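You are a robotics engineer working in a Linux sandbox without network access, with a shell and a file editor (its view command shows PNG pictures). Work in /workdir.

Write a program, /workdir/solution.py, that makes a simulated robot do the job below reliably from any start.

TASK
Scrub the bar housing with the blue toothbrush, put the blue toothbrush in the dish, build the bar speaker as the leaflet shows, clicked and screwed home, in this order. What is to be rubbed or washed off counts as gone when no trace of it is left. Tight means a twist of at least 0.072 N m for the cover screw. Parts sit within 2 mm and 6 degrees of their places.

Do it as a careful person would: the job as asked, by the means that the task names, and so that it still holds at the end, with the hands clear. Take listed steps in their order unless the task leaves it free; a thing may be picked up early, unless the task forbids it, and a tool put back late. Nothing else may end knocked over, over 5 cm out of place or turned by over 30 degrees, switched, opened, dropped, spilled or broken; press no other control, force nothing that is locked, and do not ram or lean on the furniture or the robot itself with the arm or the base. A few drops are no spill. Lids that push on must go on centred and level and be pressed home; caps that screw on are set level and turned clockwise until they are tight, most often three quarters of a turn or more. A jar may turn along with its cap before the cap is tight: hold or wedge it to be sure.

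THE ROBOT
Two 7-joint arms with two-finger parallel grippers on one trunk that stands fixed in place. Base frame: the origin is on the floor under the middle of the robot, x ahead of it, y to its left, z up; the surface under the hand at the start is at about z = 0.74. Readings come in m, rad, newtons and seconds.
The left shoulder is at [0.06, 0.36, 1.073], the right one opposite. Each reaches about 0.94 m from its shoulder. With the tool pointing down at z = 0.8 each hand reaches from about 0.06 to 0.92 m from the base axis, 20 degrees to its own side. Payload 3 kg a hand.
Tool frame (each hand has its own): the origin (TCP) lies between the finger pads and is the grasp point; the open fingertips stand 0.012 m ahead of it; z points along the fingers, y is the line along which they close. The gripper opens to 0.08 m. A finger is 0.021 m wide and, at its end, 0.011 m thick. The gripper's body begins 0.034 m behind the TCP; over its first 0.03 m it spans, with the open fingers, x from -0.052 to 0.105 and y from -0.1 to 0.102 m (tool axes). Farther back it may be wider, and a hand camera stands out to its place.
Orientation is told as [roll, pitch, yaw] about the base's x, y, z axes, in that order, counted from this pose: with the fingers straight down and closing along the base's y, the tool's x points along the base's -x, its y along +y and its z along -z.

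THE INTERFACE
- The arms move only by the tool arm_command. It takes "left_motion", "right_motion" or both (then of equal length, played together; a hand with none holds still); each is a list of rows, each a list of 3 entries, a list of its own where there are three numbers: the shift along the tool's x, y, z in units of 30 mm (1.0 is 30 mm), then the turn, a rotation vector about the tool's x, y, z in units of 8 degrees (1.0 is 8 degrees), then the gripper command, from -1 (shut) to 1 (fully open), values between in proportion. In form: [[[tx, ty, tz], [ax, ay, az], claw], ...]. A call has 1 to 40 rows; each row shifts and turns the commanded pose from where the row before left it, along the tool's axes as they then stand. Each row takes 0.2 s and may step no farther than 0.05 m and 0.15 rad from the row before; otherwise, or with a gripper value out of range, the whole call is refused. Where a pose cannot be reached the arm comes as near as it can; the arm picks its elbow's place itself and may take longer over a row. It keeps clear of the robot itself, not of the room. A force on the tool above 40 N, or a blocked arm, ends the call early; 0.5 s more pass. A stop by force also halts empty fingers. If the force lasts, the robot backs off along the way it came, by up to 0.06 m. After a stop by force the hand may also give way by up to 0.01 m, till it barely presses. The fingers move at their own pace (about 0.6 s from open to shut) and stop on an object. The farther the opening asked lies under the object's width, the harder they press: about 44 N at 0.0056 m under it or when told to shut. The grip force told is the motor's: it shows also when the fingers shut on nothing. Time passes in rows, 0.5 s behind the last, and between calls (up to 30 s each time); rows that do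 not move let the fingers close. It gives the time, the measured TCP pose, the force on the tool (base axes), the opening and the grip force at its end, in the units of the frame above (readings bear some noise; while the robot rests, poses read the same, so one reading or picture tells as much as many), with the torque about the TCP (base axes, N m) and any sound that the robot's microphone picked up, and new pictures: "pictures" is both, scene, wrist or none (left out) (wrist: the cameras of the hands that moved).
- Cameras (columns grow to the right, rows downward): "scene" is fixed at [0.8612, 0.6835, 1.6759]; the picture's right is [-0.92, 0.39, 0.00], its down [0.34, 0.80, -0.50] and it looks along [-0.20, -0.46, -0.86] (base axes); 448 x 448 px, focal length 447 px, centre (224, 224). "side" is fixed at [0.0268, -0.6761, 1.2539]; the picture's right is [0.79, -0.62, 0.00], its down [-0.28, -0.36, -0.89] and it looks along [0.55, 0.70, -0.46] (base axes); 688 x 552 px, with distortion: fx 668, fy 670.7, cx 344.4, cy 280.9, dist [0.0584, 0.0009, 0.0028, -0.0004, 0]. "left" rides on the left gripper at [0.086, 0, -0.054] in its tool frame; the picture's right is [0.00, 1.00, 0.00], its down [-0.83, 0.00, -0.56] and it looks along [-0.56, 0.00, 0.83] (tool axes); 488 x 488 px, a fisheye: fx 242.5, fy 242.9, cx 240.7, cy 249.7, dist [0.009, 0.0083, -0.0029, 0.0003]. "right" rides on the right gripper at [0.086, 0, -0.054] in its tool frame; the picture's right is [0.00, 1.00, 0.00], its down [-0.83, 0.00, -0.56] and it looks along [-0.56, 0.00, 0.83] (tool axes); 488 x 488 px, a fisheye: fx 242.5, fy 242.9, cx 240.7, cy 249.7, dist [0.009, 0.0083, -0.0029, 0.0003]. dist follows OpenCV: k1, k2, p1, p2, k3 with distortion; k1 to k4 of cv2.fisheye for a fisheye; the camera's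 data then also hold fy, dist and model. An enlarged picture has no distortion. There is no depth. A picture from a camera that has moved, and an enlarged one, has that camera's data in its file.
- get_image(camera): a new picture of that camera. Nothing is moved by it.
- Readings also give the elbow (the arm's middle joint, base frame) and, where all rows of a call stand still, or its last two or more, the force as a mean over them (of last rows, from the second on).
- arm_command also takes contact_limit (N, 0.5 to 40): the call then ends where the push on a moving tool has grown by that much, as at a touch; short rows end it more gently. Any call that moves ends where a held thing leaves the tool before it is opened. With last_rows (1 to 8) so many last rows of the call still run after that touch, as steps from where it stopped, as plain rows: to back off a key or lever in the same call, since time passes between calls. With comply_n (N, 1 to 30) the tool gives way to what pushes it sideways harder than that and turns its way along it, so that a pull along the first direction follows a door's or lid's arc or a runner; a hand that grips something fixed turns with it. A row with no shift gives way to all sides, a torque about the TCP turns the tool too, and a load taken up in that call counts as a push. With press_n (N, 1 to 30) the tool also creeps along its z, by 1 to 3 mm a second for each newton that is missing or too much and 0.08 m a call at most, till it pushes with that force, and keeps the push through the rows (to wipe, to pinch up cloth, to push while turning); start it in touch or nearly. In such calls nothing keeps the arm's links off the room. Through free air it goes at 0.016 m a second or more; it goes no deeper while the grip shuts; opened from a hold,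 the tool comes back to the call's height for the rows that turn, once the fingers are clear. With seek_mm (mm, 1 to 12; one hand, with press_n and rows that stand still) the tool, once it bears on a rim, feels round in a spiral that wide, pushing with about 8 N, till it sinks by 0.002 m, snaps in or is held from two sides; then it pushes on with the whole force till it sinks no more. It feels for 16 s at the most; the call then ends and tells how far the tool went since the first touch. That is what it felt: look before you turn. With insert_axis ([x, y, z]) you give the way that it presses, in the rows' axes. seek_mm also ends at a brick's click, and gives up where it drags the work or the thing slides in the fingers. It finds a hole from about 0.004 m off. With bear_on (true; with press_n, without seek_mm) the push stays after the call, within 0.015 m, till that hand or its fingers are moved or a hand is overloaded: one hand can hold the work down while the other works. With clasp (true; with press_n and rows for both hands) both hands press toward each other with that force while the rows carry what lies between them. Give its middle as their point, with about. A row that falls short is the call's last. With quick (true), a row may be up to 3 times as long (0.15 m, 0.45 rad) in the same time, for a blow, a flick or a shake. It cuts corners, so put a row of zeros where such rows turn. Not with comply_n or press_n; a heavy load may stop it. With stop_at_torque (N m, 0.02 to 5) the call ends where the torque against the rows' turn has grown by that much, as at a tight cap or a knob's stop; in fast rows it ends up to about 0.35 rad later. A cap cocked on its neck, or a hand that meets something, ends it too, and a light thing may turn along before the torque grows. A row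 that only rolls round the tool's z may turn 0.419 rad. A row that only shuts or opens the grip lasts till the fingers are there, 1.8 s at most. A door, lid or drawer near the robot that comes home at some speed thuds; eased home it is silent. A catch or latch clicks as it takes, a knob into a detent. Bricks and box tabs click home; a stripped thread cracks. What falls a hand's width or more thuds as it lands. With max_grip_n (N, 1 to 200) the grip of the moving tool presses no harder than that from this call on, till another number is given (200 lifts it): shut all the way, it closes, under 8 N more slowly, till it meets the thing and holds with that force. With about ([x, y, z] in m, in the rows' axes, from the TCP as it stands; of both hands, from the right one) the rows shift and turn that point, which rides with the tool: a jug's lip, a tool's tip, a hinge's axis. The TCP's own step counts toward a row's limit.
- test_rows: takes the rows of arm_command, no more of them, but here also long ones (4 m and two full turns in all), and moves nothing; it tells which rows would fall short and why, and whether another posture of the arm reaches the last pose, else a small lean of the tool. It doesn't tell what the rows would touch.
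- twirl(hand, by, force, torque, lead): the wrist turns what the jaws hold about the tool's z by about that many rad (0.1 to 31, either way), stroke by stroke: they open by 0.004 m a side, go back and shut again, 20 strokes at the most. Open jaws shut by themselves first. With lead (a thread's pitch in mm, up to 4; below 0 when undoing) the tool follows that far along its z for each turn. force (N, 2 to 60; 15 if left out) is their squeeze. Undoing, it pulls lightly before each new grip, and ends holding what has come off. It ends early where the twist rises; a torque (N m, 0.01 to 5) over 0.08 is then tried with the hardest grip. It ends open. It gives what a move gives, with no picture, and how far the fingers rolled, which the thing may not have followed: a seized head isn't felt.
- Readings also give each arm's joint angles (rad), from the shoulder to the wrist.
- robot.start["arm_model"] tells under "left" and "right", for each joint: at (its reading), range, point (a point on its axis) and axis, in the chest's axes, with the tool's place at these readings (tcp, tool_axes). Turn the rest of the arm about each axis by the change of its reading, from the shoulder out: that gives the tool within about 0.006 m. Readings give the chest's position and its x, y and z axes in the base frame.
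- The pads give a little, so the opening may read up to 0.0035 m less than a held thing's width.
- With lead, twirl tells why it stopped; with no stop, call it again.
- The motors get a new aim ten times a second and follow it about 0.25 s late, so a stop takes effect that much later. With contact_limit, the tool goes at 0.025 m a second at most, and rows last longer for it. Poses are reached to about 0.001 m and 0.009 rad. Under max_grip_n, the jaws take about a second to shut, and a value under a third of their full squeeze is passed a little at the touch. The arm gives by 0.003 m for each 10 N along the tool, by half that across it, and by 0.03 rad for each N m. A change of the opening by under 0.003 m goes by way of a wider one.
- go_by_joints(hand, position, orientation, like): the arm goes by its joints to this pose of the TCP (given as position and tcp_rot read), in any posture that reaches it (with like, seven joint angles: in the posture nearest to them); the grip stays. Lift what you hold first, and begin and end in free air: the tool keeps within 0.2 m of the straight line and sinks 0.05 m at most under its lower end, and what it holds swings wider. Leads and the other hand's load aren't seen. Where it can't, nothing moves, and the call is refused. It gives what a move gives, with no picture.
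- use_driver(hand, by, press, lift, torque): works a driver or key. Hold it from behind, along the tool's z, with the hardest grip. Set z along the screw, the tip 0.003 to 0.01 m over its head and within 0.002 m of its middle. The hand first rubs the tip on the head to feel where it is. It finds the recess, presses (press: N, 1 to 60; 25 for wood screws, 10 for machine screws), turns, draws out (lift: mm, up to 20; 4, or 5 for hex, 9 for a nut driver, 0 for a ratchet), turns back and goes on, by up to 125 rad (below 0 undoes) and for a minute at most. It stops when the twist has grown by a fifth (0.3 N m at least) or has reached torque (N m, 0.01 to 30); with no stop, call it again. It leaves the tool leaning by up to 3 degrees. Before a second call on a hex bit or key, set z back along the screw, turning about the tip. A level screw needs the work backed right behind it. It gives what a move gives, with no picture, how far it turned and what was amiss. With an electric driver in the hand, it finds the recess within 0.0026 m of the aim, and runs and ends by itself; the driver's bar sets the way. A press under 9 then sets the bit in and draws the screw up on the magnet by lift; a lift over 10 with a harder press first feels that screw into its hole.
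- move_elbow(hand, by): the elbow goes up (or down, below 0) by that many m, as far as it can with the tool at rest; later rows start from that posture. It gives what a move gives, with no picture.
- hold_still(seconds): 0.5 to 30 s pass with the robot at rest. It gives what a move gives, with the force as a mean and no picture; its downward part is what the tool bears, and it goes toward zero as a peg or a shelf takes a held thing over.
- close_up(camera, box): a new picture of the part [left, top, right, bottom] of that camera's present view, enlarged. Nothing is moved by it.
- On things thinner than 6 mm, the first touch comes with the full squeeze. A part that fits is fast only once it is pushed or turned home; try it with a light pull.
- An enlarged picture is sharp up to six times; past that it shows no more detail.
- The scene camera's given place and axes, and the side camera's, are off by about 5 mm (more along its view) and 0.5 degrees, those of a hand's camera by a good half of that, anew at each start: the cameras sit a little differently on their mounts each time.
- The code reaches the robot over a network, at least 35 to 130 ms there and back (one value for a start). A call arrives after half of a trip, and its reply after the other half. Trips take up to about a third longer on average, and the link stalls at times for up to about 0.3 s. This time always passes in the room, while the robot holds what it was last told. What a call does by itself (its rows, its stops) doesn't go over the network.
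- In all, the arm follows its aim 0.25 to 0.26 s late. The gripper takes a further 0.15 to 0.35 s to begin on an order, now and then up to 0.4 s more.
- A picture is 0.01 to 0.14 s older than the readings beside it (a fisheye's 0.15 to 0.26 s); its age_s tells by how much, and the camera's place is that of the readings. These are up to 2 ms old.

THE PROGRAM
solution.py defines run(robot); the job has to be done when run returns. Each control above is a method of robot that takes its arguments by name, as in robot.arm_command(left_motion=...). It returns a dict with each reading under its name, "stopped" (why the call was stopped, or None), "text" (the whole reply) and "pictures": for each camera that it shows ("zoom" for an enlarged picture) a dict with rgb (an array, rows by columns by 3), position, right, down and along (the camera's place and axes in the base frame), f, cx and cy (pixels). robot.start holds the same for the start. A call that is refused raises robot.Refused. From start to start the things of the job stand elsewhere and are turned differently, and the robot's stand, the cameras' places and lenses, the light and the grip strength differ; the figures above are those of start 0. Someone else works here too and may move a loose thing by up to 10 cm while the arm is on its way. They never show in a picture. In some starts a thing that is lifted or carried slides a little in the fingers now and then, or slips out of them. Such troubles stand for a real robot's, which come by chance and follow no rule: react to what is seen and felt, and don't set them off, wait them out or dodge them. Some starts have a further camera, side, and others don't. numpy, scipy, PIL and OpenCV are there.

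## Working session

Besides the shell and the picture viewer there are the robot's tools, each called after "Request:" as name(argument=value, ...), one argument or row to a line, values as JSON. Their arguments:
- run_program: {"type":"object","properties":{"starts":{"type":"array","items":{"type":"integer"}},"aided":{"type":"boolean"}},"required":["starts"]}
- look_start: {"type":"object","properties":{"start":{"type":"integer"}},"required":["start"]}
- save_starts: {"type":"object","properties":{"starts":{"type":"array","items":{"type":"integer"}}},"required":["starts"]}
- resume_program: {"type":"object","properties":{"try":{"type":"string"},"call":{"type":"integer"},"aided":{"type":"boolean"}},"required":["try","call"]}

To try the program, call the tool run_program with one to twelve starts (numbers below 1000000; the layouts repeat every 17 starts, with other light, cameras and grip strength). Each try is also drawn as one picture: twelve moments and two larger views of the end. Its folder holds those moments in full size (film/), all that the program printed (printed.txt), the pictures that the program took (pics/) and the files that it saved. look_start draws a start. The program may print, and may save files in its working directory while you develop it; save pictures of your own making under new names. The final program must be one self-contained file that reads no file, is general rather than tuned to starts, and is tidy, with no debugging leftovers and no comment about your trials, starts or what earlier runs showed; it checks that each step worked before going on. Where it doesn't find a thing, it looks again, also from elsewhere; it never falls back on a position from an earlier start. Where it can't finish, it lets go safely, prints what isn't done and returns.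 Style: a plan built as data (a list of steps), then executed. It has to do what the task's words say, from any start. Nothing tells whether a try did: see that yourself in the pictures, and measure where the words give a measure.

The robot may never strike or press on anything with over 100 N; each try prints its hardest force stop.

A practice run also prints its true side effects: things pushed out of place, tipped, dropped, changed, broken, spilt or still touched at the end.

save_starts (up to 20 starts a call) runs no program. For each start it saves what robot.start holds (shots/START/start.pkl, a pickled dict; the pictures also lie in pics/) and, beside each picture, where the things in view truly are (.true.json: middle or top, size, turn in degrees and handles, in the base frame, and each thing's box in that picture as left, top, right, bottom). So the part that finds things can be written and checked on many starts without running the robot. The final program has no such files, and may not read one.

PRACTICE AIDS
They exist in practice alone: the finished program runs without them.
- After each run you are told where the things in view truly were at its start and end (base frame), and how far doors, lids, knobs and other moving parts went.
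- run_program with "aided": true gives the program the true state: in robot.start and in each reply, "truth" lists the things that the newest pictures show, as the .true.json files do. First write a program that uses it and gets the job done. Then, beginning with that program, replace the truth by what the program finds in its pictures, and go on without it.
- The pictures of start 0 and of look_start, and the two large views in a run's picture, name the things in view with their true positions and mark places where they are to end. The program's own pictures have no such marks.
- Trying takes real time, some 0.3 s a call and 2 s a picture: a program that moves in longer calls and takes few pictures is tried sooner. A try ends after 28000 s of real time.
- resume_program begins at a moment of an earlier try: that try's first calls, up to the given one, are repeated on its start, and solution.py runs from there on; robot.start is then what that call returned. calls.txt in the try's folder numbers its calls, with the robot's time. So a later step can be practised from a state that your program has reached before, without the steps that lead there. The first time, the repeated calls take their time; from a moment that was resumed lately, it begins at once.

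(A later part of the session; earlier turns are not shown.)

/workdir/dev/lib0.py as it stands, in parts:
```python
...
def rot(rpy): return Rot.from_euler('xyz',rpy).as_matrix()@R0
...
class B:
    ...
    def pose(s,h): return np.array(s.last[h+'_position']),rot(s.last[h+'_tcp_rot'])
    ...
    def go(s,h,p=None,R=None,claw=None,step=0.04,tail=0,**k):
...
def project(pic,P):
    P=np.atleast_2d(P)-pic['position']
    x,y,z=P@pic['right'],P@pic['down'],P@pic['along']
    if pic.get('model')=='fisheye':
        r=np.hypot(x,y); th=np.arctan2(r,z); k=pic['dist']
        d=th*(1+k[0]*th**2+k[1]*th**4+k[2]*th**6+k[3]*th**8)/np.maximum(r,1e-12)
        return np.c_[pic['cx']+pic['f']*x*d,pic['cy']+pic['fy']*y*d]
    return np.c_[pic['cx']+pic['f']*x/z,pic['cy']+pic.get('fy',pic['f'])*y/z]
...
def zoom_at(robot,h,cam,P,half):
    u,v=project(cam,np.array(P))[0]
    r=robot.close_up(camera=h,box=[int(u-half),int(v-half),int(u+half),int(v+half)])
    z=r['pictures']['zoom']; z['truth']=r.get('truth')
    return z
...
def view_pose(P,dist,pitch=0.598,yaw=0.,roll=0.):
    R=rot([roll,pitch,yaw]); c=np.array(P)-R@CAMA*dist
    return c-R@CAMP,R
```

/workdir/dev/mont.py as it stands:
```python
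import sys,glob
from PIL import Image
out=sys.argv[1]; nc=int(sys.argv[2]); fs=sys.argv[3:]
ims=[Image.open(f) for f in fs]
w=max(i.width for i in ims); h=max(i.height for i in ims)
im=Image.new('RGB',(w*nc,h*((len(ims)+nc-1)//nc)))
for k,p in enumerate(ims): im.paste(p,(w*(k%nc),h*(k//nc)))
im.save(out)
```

```bash
cd /workdir/runs/006_start0; cat > /workdir/dev/ba0.py <<'E'
import sys,glob; sys.path.insert(0,'/workdir/dev')
from lib0 import *
from scipy.optimize import least_squares
from scipy.ndimage import map_coordinates
def ring_center(pic,P0,r=0.0032):
    # ridge of yellowness around a horizontal circle
    im=pic['rgb'].astype(float); Y=cv2.GaussianBlur((im[...,0]+im[...,1])/2-im[...,2],(0,0),1.0)
    a=np.linspace(0,2*np.pi,48,endpoint=False); C=np.c_[np.cos(a),np.sin(a),0*a]
    def sc(P,rr):
        uv=project(pic,P+C*rr); return map_coordinates(Y,[uv[:,1],uv[:,0]],order=1)
    best=max(((np.minimum(sc(P0+[dx,dy,0],r),40).mean()-sc(P0+[dx,dy,0],r*0.4).mean()-sc(P0+[dx,dy,0],r*1.6).mean(),dx,dy) for dx in np.arange(-.007,.007,.0005) for dy in np.arange(-.007,.007,.0005)))
    P=P0+[best[1],best[2],0]
    rs=np.linspace(0.5*r,1.5*r,31)
    for it in range(3):
        V=np.array([sc(P,rr) for rr in rs]); V=np.maximum(V-0.5*V.max(0),0)+1e-9
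        rad=(V*rs[:,None]).sum(0)/V.sum(0)
        A=np.c_[C[:,:2],np.ones(48)]; s=np.linalg.lstsq(A,rad,rcond=None)[0]
        P=P+[s[0],s[1],0]
    return project(pic,P)[0],best[0],s[2],P
for h,yc in (('left',0.07+0.182),('right',0.07-0.182)):
    obs=[]
    for f in sorted(glob.glob(f'{h}??.pkl')):
        pic=pickle.load(open(f,'rb'))
        p,R=pic['tcp']; Rc=np.array([pic['right'],pic['down'],pic['along']]).T
        print(f,R.T@(pic['position']-p)*1000,Rot.from_matrix(R.T@Rc).as_rotvec(),end=' ')
        for j,dx in enumerate((-0.038,0.038)):
            uv,s,r,P=ring_center(pic,np.array([0.515+dx,yc,0.777]))
            print('%.0f %.4f'%(s,r),P[:2],end=' ')
            if s>15: obs.append((pic,j,uv))
        print()
    def res(x):
        out=[]
        for pic,j,uv in obs:
            Rc=np.array([pic['right'],pic['down'],pic['along']]).T
            q=dict(pic); q['position']=pic['position']+Rc@x[:3]; Rn=Rc@Rot.from_rotvec(x[3:6]).as_matrix()
            q['right'],q['down'],q['along']=Rn.T
            P=x[6+3*j:9+3*j]
            out+=list((project(q,P)[0]-uv)*np.linalg.norm(P-q['position'])/q['f']*1000)
        return np.array(out+list(x[:3]/0.003*0.05)+list(x[3:6]/0.005*0.05))
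    s=least_squares(res,np.r_[np.zeros(6),0.477,yc,0.777,0.553,yc,0.777],x_scale=1e-3)
    print(h,s.x*1000,'rms mm',np.sqrt((s.fun[:-6]**2).mean()),np.abs(s.fun).max())
    print(np.round(s.fun,2))
E
python3 /workdir/dev/ba0.py
```

```text
left00.pkl [ 86.1772  -0.8137 -53.4788] [-0.4685 -0.4666  1.5182] 22 0.0030 [0.4757 0.2506] 27 0.0030 [0.5518 0.2506] 
left01.pkl [ 86.6025  -0.67   -54.0978] [-0.47   -0.4673  1.5195] 26 0.0030 [0.4737 0.2511] 25 0.0029 [0.5489 0.2513] 
left10.pkl [ 86.7974  -0.5265 -53.5991] [-0.4692 -0.4683  1.5176] 6 0.0027 [0.4752 0.2497] 32 0.0030 [0.5511 0.2497] 
left11.pkl [ 87.5343   0.2328 -54.2748] [-0.4686 -0.4676  1.5203] 32 0.0030 [0.4738 0.2484] 27 0.0030 [0.5492 0.2484] 
left20.pkl [ 85.8905  -1.101  -54.1544] [-0.4688 -0.4654  1.5186] -2 0.0026 [0.4762 0.252 ] 26 0.0030 [0.5518 0.2521] 
left21.pkl [ 86.6901  -0.9981 -54.3154] [-0.4661 -0.4657  1.5186] 24 0.0029 [0.4742 0.2532] 24 0.0029 [0.5495 0.2535] 
left30.pkl [ 86.9271   1.0519 -53.4724] [-0.4675 -0.4702  1.5209] 11 0.0028 [0.4755 0.2491] 35 0.0030 [0.5514 0.249 ] 
left31.pkl [ 86.5778   0.6947 -54.2   ] [-0.466  -0.471   1.5187] -2 0.0031 [0.4814 0.2558] 31 0.0030 [0.5516 0.2479] 
left40.pkl [ 85.8218  -0.5311 -54.306 ] [-0.4665 -0.4678  1.518 ] 9 0.0028 [0.4763 0.2526] 34 0.0030 [0.5524 0.2528] 
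left41.pkl [ 85.7661  -0.6161 -54.1013] [-0.4664 -0.4655  1.5182] 26 0.0029 [0.4769 0.2542] 23 0.0029 [0.5521 0.2544] 
left50.pkl [ 87.385   -0.731  -53.3946] [-0.4695 -0.4667  1.5195] 24 0.0030 [0.4744 0.2511] 26 0.0030 [0.5503 0.2514] 
left51.pkl [ 87.0988  -0.7824 -54.0985] [-0.4683 -0.4668  1.5185] 28 0.0030 [0.4733 0.251 ] 25 0.0029 [0.5486 0.2512] 
left [ -0.6029  -0.2468  16.2926  -6.7865   1.1429   6.3755 478.8506 250.7481 773.5244 550.4708 250.5286 773.6681] rms mm 0.29525880343526345 0.9227950262552806
[ 0.3  -0.41  0.52 -0.92 -0.1  -0.26 -0.15 -0.08  0.31 -0.01  0.02  0.04  0.07  0.24 -0.24 -0.3   0.16  0.19  0.21  0.24 -0.32  0.2  -0.17 -0.43  0.07  0.26
 -0.29  0.04  0.14  0.04 -0.23  0.71 -0.31  0.4   0.04 -0.03 -0.03  0.09 -0.01 -0.    0.27 -0.07  0.01  0.06]
right00.pkl [ 87.7575   0.5815 -52.5137] [-0.4687 -0.4671  1.5185] 17 0.0029 [ 0.4755 -0.1114] 28 0.0030 [ 0.5525 -0.1113] 
right01.pkl [ 88.2102   0.8431 -53.7221] [-0.4693 -0.4675  1.5185] 30 0.0030 [ 0.4741 -0.1111] 29 0.0030 [ 0.551 -0.111] 
right10.pkl [ 87.5659   1.3093 -53.4003] [-0.4708 -0.4696  1.5181] 8 0.0027 [ 0.4763 -0.1101] 28 0.0030 [ 0.5533 -0.1098] 
right11.pkl [ 87.6278   1.5935 -53.6086] [-0.4676 -0.468   1.5205] 29 0.0030 [ 0.4759 -0.1113] 29 0.0030 [ 0.5531 -0.1113] 
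right20.pkl [ 87.1174  -0.3718 -52.8552] [-0.4668 -0.467   1.5198] 8 0.0027 [ 0.4753 -0.1118] 37 0.0031 [ 0.5523 -0.1118] 
right21.pkl [ 88.3159  -0.2184 -53.8767] [-0.4677 -0.4644  1.5207] 26 0.0030 [ 0.4739 -0.1104] 22 0.0029 [ 0.5511 -0.1101] 
right30.pkl [ 87.4181   0.8115 -52.576 ] [-0.469  -0.4665  1.521 ] 15 0.0029 [ 0.4762 -0.1109] 28 0.0030 [ 0.5531 -0.1107] 
right31.pkl [ 88.3827   1.0693 -53.9562] [-0.4721 -0.4674  1.519 ] 32 0.0030 [ 0.4758 -0.1119] 29 0.0030 [ 0.5536 -0.1114] 
right [   6.0032    0.7393  -11.7191    4.4476  -14.1974   33.2243  473.4644 -108.5864  775.5269  553.8375 -111.2258  775.5758] rms mm 0.4432157907427533 1.0789617575832386
[ 0.28  0.2   0.25  0.51 -0.26  0.67 -0.19  0.81 -0.5  -0.14 -0.03 -0.23  0.34  0.1   0.4  -0.53 -0.26  0.34 -0.46  0.2  -0.27 -0.06  0.51 -0.79  0.18 -1.08
  0.1   0.01 -0.2   0.04 -0.14  0.33]
```

```bash
cd /workdir/runs/006_start0; cat > /workdir/dev/ba1.py <<'E'
exec(open('/workdir/dev/ba0.py').read().split("for h,yc in")[0])
for h,yc in (('left',0.07+0.182),('right',0.07-0.182)):
    obs=[];A=[];y=[]
    for f in sorted(glob.glob(f'{h}??.pkl')):
        pic=pickle.load(open(f,'rb'))
        p,R=pic['tcp']; Rc=np.array([pic['right'],pic['down'],pic['along']]).T
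        A.append(np.c_[R,np.eye(3)]); y.append(pic['position']-p)
        print(f,(pic['position']-pic['cam']['position'])*1000,(pic['along']-pic['cam']['along'])*1000,pic['f'],pic['cx'],pic['cy'],pic['age_s'])
        for j,dx in enumerate((-0.038,0.038)):
            uv,s,r,P=ring_center(pic,np.array([0.515+dx,yc,0.777]))
            if s>8: obs.append((pic,j,uv))
    A=np.vstack(A);y=np.concatenate(y); s=np.linalg.lstsq(A,y,rcond=None)[0]; print(s*1000,np.round((A@s-y)*1000,2))
    for mode in ('tool','base','both','toolf','bothf'):
        def res(x):
            out=[]
            for pic,j,uv in obs:
                Rc=np.array([pic['right'],pic['down'],pic['along']]).T
                q=dict(pic); Rn=Rc
                if mode!='base': q['position']=pic['position']+Rc@x[:3]; Rn=Rc@Rot.from_rotvec(x[3:6]).as_matrix()
                if mode[:4]!='tool': Rn=Rot.from_rotvec(x[12:15]).as_matrix()@Rn
                if mode[-1]=='f': q['f']=q['f']*(1+x[15])
                q['right'],q['down'],q['along']=Rn.T
                P=x[6+3*j:9+3*j]
                out+=list((project(q,P)[0]-uv)*np.linalg.norm(P-q['position'])/q['f']*1000)
            return np.array(out+list(x[:3]/0.003*0.1)+list(x[3:6]/0.005*0.1)+list(x[12:]/0.005*0.1))
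        s=least_squares(res,np.r_[np.zeros(6),0.477,yc,0.777,0.553,yc,0.777,0,0,0,0],x_scale=1e-3)
        print(h,mode,np.round(s.x*1000,1),'rms mm %.3f %.3f'%(np.sqrt((s.fun[:-10]**2).mean()),np.abs(s.fun[:-10]).max()))
E
python3 /workdir/dev/ba1.py; python3 /workdir/dev/mont.py /tmp/a.png 3 left00.png left01.png left31.png
```

```text
left00.pkl [ 0.5  0.  -0.5] [-0.1  0.6  0. ] 865.7 246.6 230.9 0.176
left01.pkl [0.3 0.  0. ] [-0.2  0.  -0.2] 866.5 242.7 238.7 0.157
left10.pkl [ 0.4  0.  -0.2] [-0.7  0.4 -0.1] 867.3 246.6 242.7 0.158
left11.pkl [-0.2  0.   0.1] [ 0.2 -1.  -0.4] 866.5 250.4 246.6 0.185
left20.pkl [ 0.2 -0.3  0. ] [0.6 0.5 0. ] 866.5 242.7 234.6 0.169
left21.pkl [-0.3  0.1  0.1] [-0.2  0.5 -0.3] 867.3 238.7 242.7 0.163
left30.pkl [-0.3  0.  -0.1] [1.  0.2 0. ] 867.3 246.6 246.6 0.179
left31.pkl [-0.1  0.4  0.3] [ 1.9 -0.7 -0.2] 867.3 254.4 246.6 0.173
left40.pkl [0.  0.  0.1] [-0.5  0.4 -0.1] 867.3 246.6 246.6 0.172
left41.pkl [0.  0.2 0.1] [-0.1  1.  -0.7] 867.3 246.6 246.6 0.156
left50.pkl [-0.5  0.1 -0.1] [-0.7  0.1 -0.1] 866.5 250.4 246.6 0.186
left51.pkl [-0.3  0.1  0.3] [-0.3  0.  -0.1] 867.3 246.6 246.6 0.17
[ 86.1899   0.0597 -54.2543  -0.7645  -0.7126  -0.1908] [-0.4   0.16  0.49 -0.35  0.02 -0.04 -0.49  0.28  0.09  0.37  0.02 -0.21 -0.18  0.31  0.04  0.3  -0.23 -0.25  0.39  0.12  0.14 -0.07 -0.44 -0.14 -0.24 -0.27
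 -0.06 -0.17 -0.18 -0.04  0.7   0.08 -0.01  0.15  0.13 -0.04]
left tool [ -0.5   0.8  11.2  -2.5   0.4   2.2 477.9 250.7 774.2 551.2 250.7 774.    0.    0.    0.    0. ] rms mm 0.312 0.924
left base [  0.    0.    0.    0.    0.    0.  477.5 249.6 772.2 555.1 249.4 772.8  -5.4  -9.4  -4.7   0. ] rms mm 0.595 1.513
left both [  0.5   1.   12.9  -1.2  -3.1   1.9 478.5 249.6 774.3 551.4 249.3 774.   -5.4  -1.9  -3.9   0. ] rms mm 0.298 0.920
left toolf [ -0.4   0.5  10.2  -3.4   0.4   2.6 478.4 250.7 774.  550.7 250.7 773.8   0.    0.    0.   18.8] rms mm 0.301 0.886
left bothf [  0.5   0.7  12.1  -2.4  -3.    2.2 478.9 249.6 774.1 550.7 249.2 773.9  -5.6  -1.5  -4.   18.3] rms mm 0.287 0.880
right00.pkl [-0.2 -0.2  0. ] [0.  0.4 0. ] 1150.6 247.2 242.6 0.182
right01.pkl [-0.3  0.1  0.4] [0.2 0.4 0.1] 1149.2 252.3 237.4 0.186
right10.pkl [-0.4 -0.6  0.4] [0.6 1.9 0.2] 1150.6 257.6 242.3 0.187
right11.pkl [-0.4 -0.2  0.3] [-0.2 -0.4 -0.3] 1149.2 252.3 237.4 0.204
right20.pkl [0.3 0.  0. ] [-0.4 -0.3  0. ] 1150.6 247.2 242.6 0.202
right21.pkl [-0.2  0.3  0.3] [-0.1  1.  -0.5] 1149.2 247.5 237.1 0.192
right30.pkl [ 0.  -0.1  0. ] [0.1 0.  0.1] 1149.2 252.3 237.4 0.18
right31.pkl [-0.3  0.6  0.6] [1.3 0.9 0.9] 1149.2 252.3 247.5 0.207
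[ 86.6986   0.4668 -54.4319  -1.5719   0.2661  -0.8389] [ 0.27  0.15  0.34 -0.06 -0.12 -0.13 -0.07  0.43 -0.35 -0.14  0.01 -0.01 -0.17  0.18  0.35  0.1  -0.26 -0.28 -0.05 -0.08  0.45  0.11 -0.33 -0.36]
right tool [   4.8   -0.6   -3.6    1.1  -11.    15.5  474.4 -109.3  774.9  552.9 -110.5  775.1    0.     0.     0.     0. ] rms mm 0.430 1.151
right base [   0.     0.     0.     0.     0.     0.   474.3 -112.3  775.5  551.5 -112.   775.6   -4.9    4.7    2.9    0. ] rms mm 0.561 1.266
right both [   3.8   -0.7   -3.1    1.9   -8.    10.1  476.6 -111.8  774.9  554.9 -112.7  775.9   -6.8   -7.7   -2.9    0. ] rms mm 0.411 1.250
right toolf [   4.8   -0.6   -3.5    1.1  -11.1   15.6  474.4 -109.3  774.9  552.9 -110.5  775.2   -0.     0.     0.    -1.3] rms mm 0.430 1.150
right bothf [   3.8   -0.7   -2.9    1.9   -8.    10.1  476.5 -111.8  774.9  555.1 -112.7  775.9   -6.9   -7.7   -2.9   -3.9] rms mm 0.410 1.246
```

```bash
cd /workdir; cat > solution.py <<'E'
import sys, os
sys.path.insert(0,'/workdir/dev')
from lib0 import *
exec(open('/workdir/dev/ba0.py').read().split("for h,yc in")[0])
def run(robot):
    b=B(robot); t0=time.time(); h='left'
    P=np.array([0.553,0.251,0.777])
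    p,R=view_pose(P,0.17,0.3,0)
    r=b.go(h,p,R,pictures='wrist'); cam=r['pictures'][h]
    u,v=project(cam,P)[0]; box=[int(u-40),int(v-40),int(u+40),int(v+40)]
    def look(tag):
        t=time.time()
        z=robot.close_up(camera=h,box=box)['pictures']['zoom']; t=time.time()-t
        uv,s,rr,Q=ring_center(z,P)
        print(tag,'tcp',b.pose(h)[0]*1000,'cam',z['position']*1000,z['along']*1000,'uv',np.round(uv,1),'Q',np.round(Q[:2]*1000,2),'%.1fs'%t)
    look('a');look('b')
    for i in range(2):
        b.last=robot.hold_still(seconds=1); look('still')
    for d in [[1,0,0],[1,0,0],[-0.5,0,0],[-.5,0,0],[0,0.5,0],[0,0.5,0],[0,20,0],[0,-20,0],[0,0,20],[0,0,-20]]:
        b.go(h,b.cmd[h][0]+np.array(d)/1000); look(str(d))
        if max(np.abs(d))>5: b.last=robot.hold_still(seconds=1); look('still')
E
```

```text
(no output)
```

Request:
run_program(
  starts=[0],
)

```text
start 0: the program ran to its end; ended at 24 s after 35 calls; force stops 0; side effects: none; picture: runs/007_start0/film.png
truly, at the start (base frame, m): blue toothbrush middle [0.76, 0.229, 0.758], turned -90.0 degrees; bar housing middle [0.515, 0.07, 0.764], turned -90.0 degrees; bar dish top [0.775, -0.015, 0.744], turned -90.0 degrees; bar cover middle [0.659, 0.106, 0.754], turned -90.0 degrees; driver gasket middle [0.484, 0.463, 0.752], turned -92.0 degrees; bar driver middle [0.666, 0.408, 0.753], turned 30.0 degrees; bass tube middle [0.628, 0.512, 0.755], turned -124.0 degrees; driver gasket middle [0.48, 0.369, 0.752], turned -90.0 degrees; bar driver middle [0.724, 0.572, 0.753], turned 50.0 degrees; bass tube middle [0.783, 0.385, 0.755], turned 30.0 degrees; bar battery middle [0.553, -0.242, 0.749], turned -18.0 degrees; main board middle [0.446, -0.249, 0.754],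 turned 166.0 degrees; driver clamp middle [0.423, 0.151, 0.751], turned -94.0 degrees; rubber foot middle [0.526, -0.362, 0.747], turned -3.0 degrees; driver clamp middle [0.887, 0.376, 0.751], turned -130.0 degrees; rubber foot middle [0.481, -0.375, 0.747], turned -113.0 degrees
truly, at the end (base frame, m): blue toothbrush middle [0.76, 0.229, 0.758], turned -90.0 degrees; bar housing middle [0.515, 0.07, 0.764], turned -90.0 degrees; bar dish top [0.775, -0.015, 0.744], turned -90.0 degrees; bar cover middle [0.659, 0.106, 0.754], turned -90.0 degrees; driver gasket middle [0.484, 0.463, 0.752], turned -92.0 degrees; bar driver middle [0.666, 0.408, 0.753], turned 30.0 degrees; bass tube middle [0.628, 0.512, 0.755], turned -124.0 degrees; driver gasket middle [0.48, 0.369, 0.752], turned -90.0 degrees; bar driver middle [0.724, 0.572, 0.753], turned 50.0 degrees; bass tube middle [0.783, 0.385, 0.755], turned 30.0 degrees; bar battery middle [0.553, -0.242, 0.749], turned -18.0 degrees; main board middle [0.446, -0.249, 0.754], turned 166.0 degrees; driver clamp middle [0.423, 0.151, 0.751], turned -94.0 degrees; rubber foot middle [0.526, -0.362, 0.747], turned -3.0 degrees; driver clamp middle [0.887, 0.376, 0.751], turned -130.0 degrees; rubber foot middle [0.481, -0.375, 0.747], turned -113.0 degrees
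a tcp [568.9 253.  863.4] cam [501.  252.3 939.6] [ 294.5    0.  -955.6] uv [239.8 233. ] Q [550.78 250.63] 1.4s
b tcp [568.9 253.  863.4] cam [500.5 252.2 939.7] [ 296.9    0.3 -954.9] uv [242.7 238.8] Q [551.46 250.9 ] 1.4s
still tcp [568.1 253.  862.6] cam [500.4 252.3 939.7] [ 297.1    0.5 -954.8] uv [242.7 233. ] Q [550.7  251.04] 1.2s
still tcp [568.1 253.  862.6] cam [500.4 252.3 939.7] [ 297.1    0.5 -954.8] uv [242.6 232.9] Q [550.69 251.04] 1.5s
[1, 0, 0] tcp [569.8 252.  862.5] cam [502.3 251.5 939.5] [ 296.5    0.6 -955. ] uv [248.7 219. ] Q [550.71 250.95] 1.2s
[1, 0, 0] tcp [571.5 251.6 863.1] cam [504.  250.9 939.8] [ 297.6    0.6 -954.7] uv [253.8 204. ] Q [550.88 250.94] 1.2s
[-0.5, 0, 0] tcp [571.3 251.7 862.9] cam [503.8 250.9 939.7] [ 297.4    0.6 -954.8] uv [253.7 205.5] Q [550.79 250.93] 1.1s
[-0.5, 0, 0] tcp [570.2 250.9 862.9] cam [502.6 250.5 939.8] [ 297.1    0.5 -954.9] uv [258.5 216.7] Q [550.93 251.08] 1.2s
[0, 0.5, 0] tcp [570.3 251.  862.8] cam [502.6 250.6 939.7] [ 297.     0.5 -954.9] uv [258. 216.] Q [550.79 251.12] 1.5s
[0, 0.5, 0] tcp [570.6 252.1 862.9] cam [502.9 251.3 939.9] [ 296.9    0.4 -954.9] uv [250.3 211.9] Q [550.64 250.91] 1.2s
[0, 20, 0] tcp [570.2 271.7 862. ] cam [502.8 271.5 938.7] [ 297.3   -0.5 -954.8] uv [ 80.3 214.9] Q [550.67 251.22] 1.3s
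still tcp [570.2 271.9 861.8] cam [502.8 271.2 938.7] [ 297.     0.3 -954.9] uv [ 83.1 217.6] Q [550.93 251.38] 1.2s
[0, -20, 0] tcp [569.4 252.3 860.4] cam [502.1 250.7 937.6] [ 296.6    1.2 -955. ] uv [249.4 227.4] Q [550.98 250.35] 1.4s
still tcp [569.8 251.6 860.6] cam [502.2 250.8 937.7] [ 297.     0.5 -954.9] uv [254.  224.3] Q [550.8  250.87] 1.2s
[0, 0, 20] tcp [570.1 251.6 881.3] cam [502.9 250.3 958.8] [ 293.2    3.5 -956.1] uv [254.9 175.9] Q [550.56 251.04] 1.2s
still tcp [569.8 251.5 881.4] cam [502.8 250.3 958.8] [ 292.3    3.3 -956.4] uv [252.9 181.2] Q [550.99 250.75] 1.1s
[0, 0, -20] tcp [570.9 251.8 863.4] cam [503.9 251.3 940.1] [ 291.7    3.3 -956.5] uv [250.  211.7] Q [550.7  251.39] 1.3s
still tcp [570.9 252.1 863.3] cam [503.7 251.4 940.3] [ 292.2    3.5 -956.4] uv [247.1 212.4] Q [550.74 251.16] 1.1s
```

```bash
cd /workdir
python3 - <<'E'
import json,glob,pickle,collections
import numpy as np
rel=collections.defaultdict(list)
for s in range(17):
    things={}
    for f in glob.glob(f'/workdir/shots/{s}/pics/*.true.json'):
        for t in json.load(open(f))['things']:
            things[(t['name'],tuple(t.get('centre',t.get('top'))))]=t
    H=[t for k,t in things.items() if k[0]=='bar housing'][0]
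    d=pickle.load(open(f'/workdir/shots/{s}/start.pkl','rb'))
    print(s,H['centre'],H['yaw'],d['left_position'],d['right_position'],d['left_tcp_rot'],d['chest position'],list(d['pictures']),d['pictures']['left']['f'],d['pictures']['left']['rgb'].shape,len(things))
    for k,t in things.items():
        rel[k[0]].append(list(np.array(k[1])-[H['centre'][0],H['centre'][1],0])+[t['yaw'],t.get('tilt',0)])
for k,v in rel.items():
    v=np.array(v); print(k,len(v),v.min(0).round(3),v.max(0).round(3))
print([ (round(v[3]),v[4],round(v[2],3)) for v in rel['main board']])
for k in rel:
    if k not in('main board','blue toothbrush'): print(k,[(v[4],round(v[2],3)) for v in rel[k] if v[4]>0])
E
```

```text
0 [0.515, 0.07, 0.764] -90.0 [0.5217, 0.1902, 1.0735] [0.5434, -0.198, 1.0681] [0.0, 0.0, -0.002] [0.0, -0.0, 1.073] ['scene', 'right', 'left', 'side'] 242.5 (488, 488, 3) 16
1 [0.415, 0.07, 0.764] -90.0 [0.6063, 0.2691, 1.0562] [0.5611, -0.2083, 1.0476] [0.0, 0.0, 0.0] [-0.0003, -0.0, 1.0731] ['scene', 'right', 'left', 'side'] 242.5 (488, 488, 3) 16
2 [0.565, -0.03, 0.764] -90.0 [0.5585, 0.1051, 1.0905] [0.4438, -0.293, 1.067] [0.0, 0.0, 0.0] [-0.0002, 0.0, 1.0732] ['scene', 'right', 'left', 'side'] 242.5 (488, 488, 3) 16
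3 [0.565, -0.03, 0.764] -90.0 [0.5038, 0.0995, 1.0874] [0.3997, -0.3275, 1.0804] [0.0, 0.0, 0.0] [0.0001, 0.0001, 1.0729] ['scene', 'right', 'left', 'side'] 242.5 (488, 488, 3) 16
4 [0.415, 0.02, 0.764] -90.0 [0.5489, 0.1877, 1.0281] [0.5676, -0.2858, 1.0338] [0.0, 0.0, 0.0] [0.0001, -0.0001, 1.0729] ['scene', 'right', 'left', 'side'] 242.5 (488, 488, 3) 16
5 [0.515, 0.07, 0.764] -90.0 [0.6084, 0.2751, 1.0366] [0.6109, -0.2383, 0.9885] [0.0, 0.0, 0.0] [0.0001, 0.0002, 1.0732] ['scene', 'right', 'left', 'side'] 242.5 (488, 488, 3) 16
6 [0.415, 0.07, 0.764] -90.0 [0.5172, 0.2299, 1.0438] [0.5563, -0.2142, 1.0774] [0.0, 0.0, 0.0] [-0.0001, 0.0002, 1.073] ['scene', 'right', 'left', 'side'] 242.5 (488, 488, 3) 16
7 [0.515, 0.07, 0.764] -90.0 [0.5124, 0.2391, 1.0369] [0.6271, -0.2501, 1.0946] [0.0, 0.0, 0.0] [-0.0001, -0.0001, 1.073] ['scene', 'right', 'left', 'side'] 242.5 (488, 488, 3) 16
8 [0.415, 0.07, 0.764] -90.0 [0.5268, 0.2318, 1.011] [0.5891, -0.256, 1.0814] [0.0, 0.0, 0.0] [-0.0002, 0.0001, 1.073] ['scene', 'right', 'left', 'side'] 242.5 (488, 488, 3) 16
9 [0.515, 0.07, 0.764] -90.0 [0.5161, 0.2431, 1.0795] [0.6395, -0.2533, 1.0035] [0.0, 0.0, 0.0] [-0.0, 0.0, 1.073] ['scene', 'right', 'left', 'side'] 242.5 (488, 488, 3) 16
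10 [0.415, 0.07, 0.764] -90.0 [0.5103, 0.1664, 1.0161] [0.6063, -0.2424, 1.0832] [0.0, 0.0, 0.0] [0.0002, -0.0, 1.073] ['scene', 'right', 'left', 'side'] 242.5 (488, 488, 3) 16
11 [0.615, 0.02, 0.764] -90.0 [0.5001, 0.1242, 1.0446] [0.5527, -0.3686, 1.0934] [0.0, 0.0, 0.0] [-0.0, -0.0001, 1.0731] ['scene', 'right', 'left', 'side'] 242.5 (488, 488, 3) 16
12 [0.465, 0.02, 0.764] -90.0 [0.5384, 0.174, 1.0448] [0.5125, -0.3546, 1.0023] [0.0, 0.0, 0.0] [0.0001, -0.0001, 1.0729] ['scene', 'right', 'left', 'side'] 242.5 (488, 488, 3) 16
13 [0.565, 0.02, 0.764] -90.0 [0.5677, 0.2134, 1.0773] [0.535, -0.2687, 1.0603] [0.0, 0.0, 0.0] [0.0001, 0.0, 1.073] ['scene', 'right', 'left', 'side'] 242.5 (488, 488, 3) 16
14 [0.565, -0.03, 0.764] -90.0 [0.6535, 0.1526, 1.0037] [0.5092, -0.2868, 1.0609] [0.0, 0.0, 0.0] [-0.0001, -0.0001, 1.0729] ['scene', 'right', 'left', 'side'] 242.5 (488, 488, 3) 16
15 [0.565, -0.03, 0.764] -90.0 [0.6216, 0.1328, 1.0481] [0.4835, -0.3351, 1.0835] [0.0, 0.0, 0.0] [0.0002, -0.0001, 1.0732] ['scene', 'right', 'left', 'side'] 242.5 (488, 488, 3) 16
16 [0.465, 0.07, 0.764] -90.0 [0.5767, 0.2545, 1.0686] [0.5428, -0.2284, 1.0632] [0.0, 0.0, 0.0] [-0.0, -0.0001, 1.073] ['scene', 'right', 'left', 'side'] 242.5 (488, 488, 3) 16
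blue toothbrush 17 [ 2.45e-01  1.59e-01  7.58e-01 -9.00e+01  1.80e+02] [ 2.45e-01  1.59e-01  7.58e-01 -9.00e+01  1.80e+02]
bar housing 17 [  0.      0.      0.764 -90.      0.   ] [  0.      0.      0.764 -90.      0.   ]
bar dish 17 [ 2.60e-01 -8.50e-02  7.44e-01 -9.00e+01  0.00e+00] [ 2.60e-01 -8.50e-02  7.44e-01 -9.00e+01  0.00e+00]
bar cover 17 [ 1.23e-01 -2.00e-02  7.54e-01 -9.50e+01  0.00e+00] [ 1.55e-01  5.30e-02  7.54e-01 -8.50e+01  0.00e+00]
driver gasket 34 [-4.40e-02  2.94e-01  7.52e-01 -9.90e+01  0.00e+00] [-2.60e-02  4.01e-01  7.52e-01 -7.90e+01  0.00e+00]
bar driver 34 [-3.80e-02  2.78e-01  7.53e-01 -1.72e+02  0.00e+00] [  0.383   0.502   0.753 141.      0.   ]
bass tube 34 [-1.00e-01  1.69e-01  7.55e-01 -1.77e+02  0.00e+00] [  0.317   0.512   0.755 170.      0.   ]
bar battery 17 [-1.00e-01 -5.48e-01  7.49e-01 -1.63e+02  0.00e+00] [ 3.11e-01 -8.40e-02  7.49e-01  1.76e+02  0.00e+00]
main board 17 [-6.90e-02 -5.13e-01  7.47e-01 -1.70e+02  0.00e+00] [  0.23   -0.254   0.758 166.     18.   ]
driver clamp 34 [-9.40e-02  8.10e-02  7.51e-01 -1.79e+02  0.00e+00] [  0.372   0.505   0.751 179.      0.   ]
rubber foot 33 [-8.50e-02 -5.34e-01  7.47e-01 -1.77e+02  0.00e+00] [ 1.77e-01 -2.34e-01  7.49e-01  1.78e+02  9.00e+01]
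radio module 1 [ 9.90e-02 -3.28e-01  7.62e-01  1.31e+02  0.00e+00] [ 9.90e-02 -3.28e-01  7.62e-01  1.31e+02  0.00e+00]
[(166, 10, np.float64(0.754)), (-170, 12, np.float64(0.755)), (107, 3, np.float64(0.756)), (-89, 0, np.float64(0.747)), (-61, 10, np.float64(0.754)), (-73, 12, np.float64(0.754)), (140, 0, np.float64(0.747)), (-94, 0, np.float64(0.747)), (118, 0, np.float64(0.747)), (86, 14, np.float64(0.753)), (-72, 18, np.float64(0.758)), (15, 11, np.float64(0.755)), (-21, 0, np.float64(0.747)), (113, 11, np.float64(0.754)), (-76, 0, np.float64(0.747)), (95, 16, np.float64(0.755)), (87, 0, np.float64(0.747))]
bar housing []
bar dish []
bar cover []
driver gasket []
bar driver []
bass tube []
bar battery []
driver clamp []
rubber foot [(90, np.float64(0.749)), (90, np.float64(0.749)), (47, np.float64(0.748))]
radio module []
```

```bash
cd /workdir
cat > solution.py <<'E'
import sys, os
sys.path.insert(0,'/workdir/dev')
from lib0 import *
def run(robot):
    b=B(robot)
    H=np.array([t for t in robot.start['truth'] if t['name']=='bar housing'][0]['centre']); H[2]=0.74
    k=0
    b.go('right',[0.45,-0.4,1.07])
    for h,ys in (('left',(0.44,0.2,0.0)),('right',(-0.22,-0.46))):
        for y in ys:
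            p,R=view_pose(H+[0.07,y,0],0.35,0.45,0); p[0]=H[0]+0.14; p[2]=1.0
            b.go(h,p,R); robot.hold_still(seconds=0.8)
            cam=robot.get_image(camera=h)['pictures'][h]
            for x in (0.0,0.26):
                z=zoom_at(robot,h,cam,H+[x,y,0],95); z['H']=H; pickle.dump(z,open(f's{k}.pkl','wb')); k+=1
        b.go(h,[0.45,0.4 if h=='left' else -0.4,1.07],rot([0,0,0]))
E
```

```text
(no output)
```

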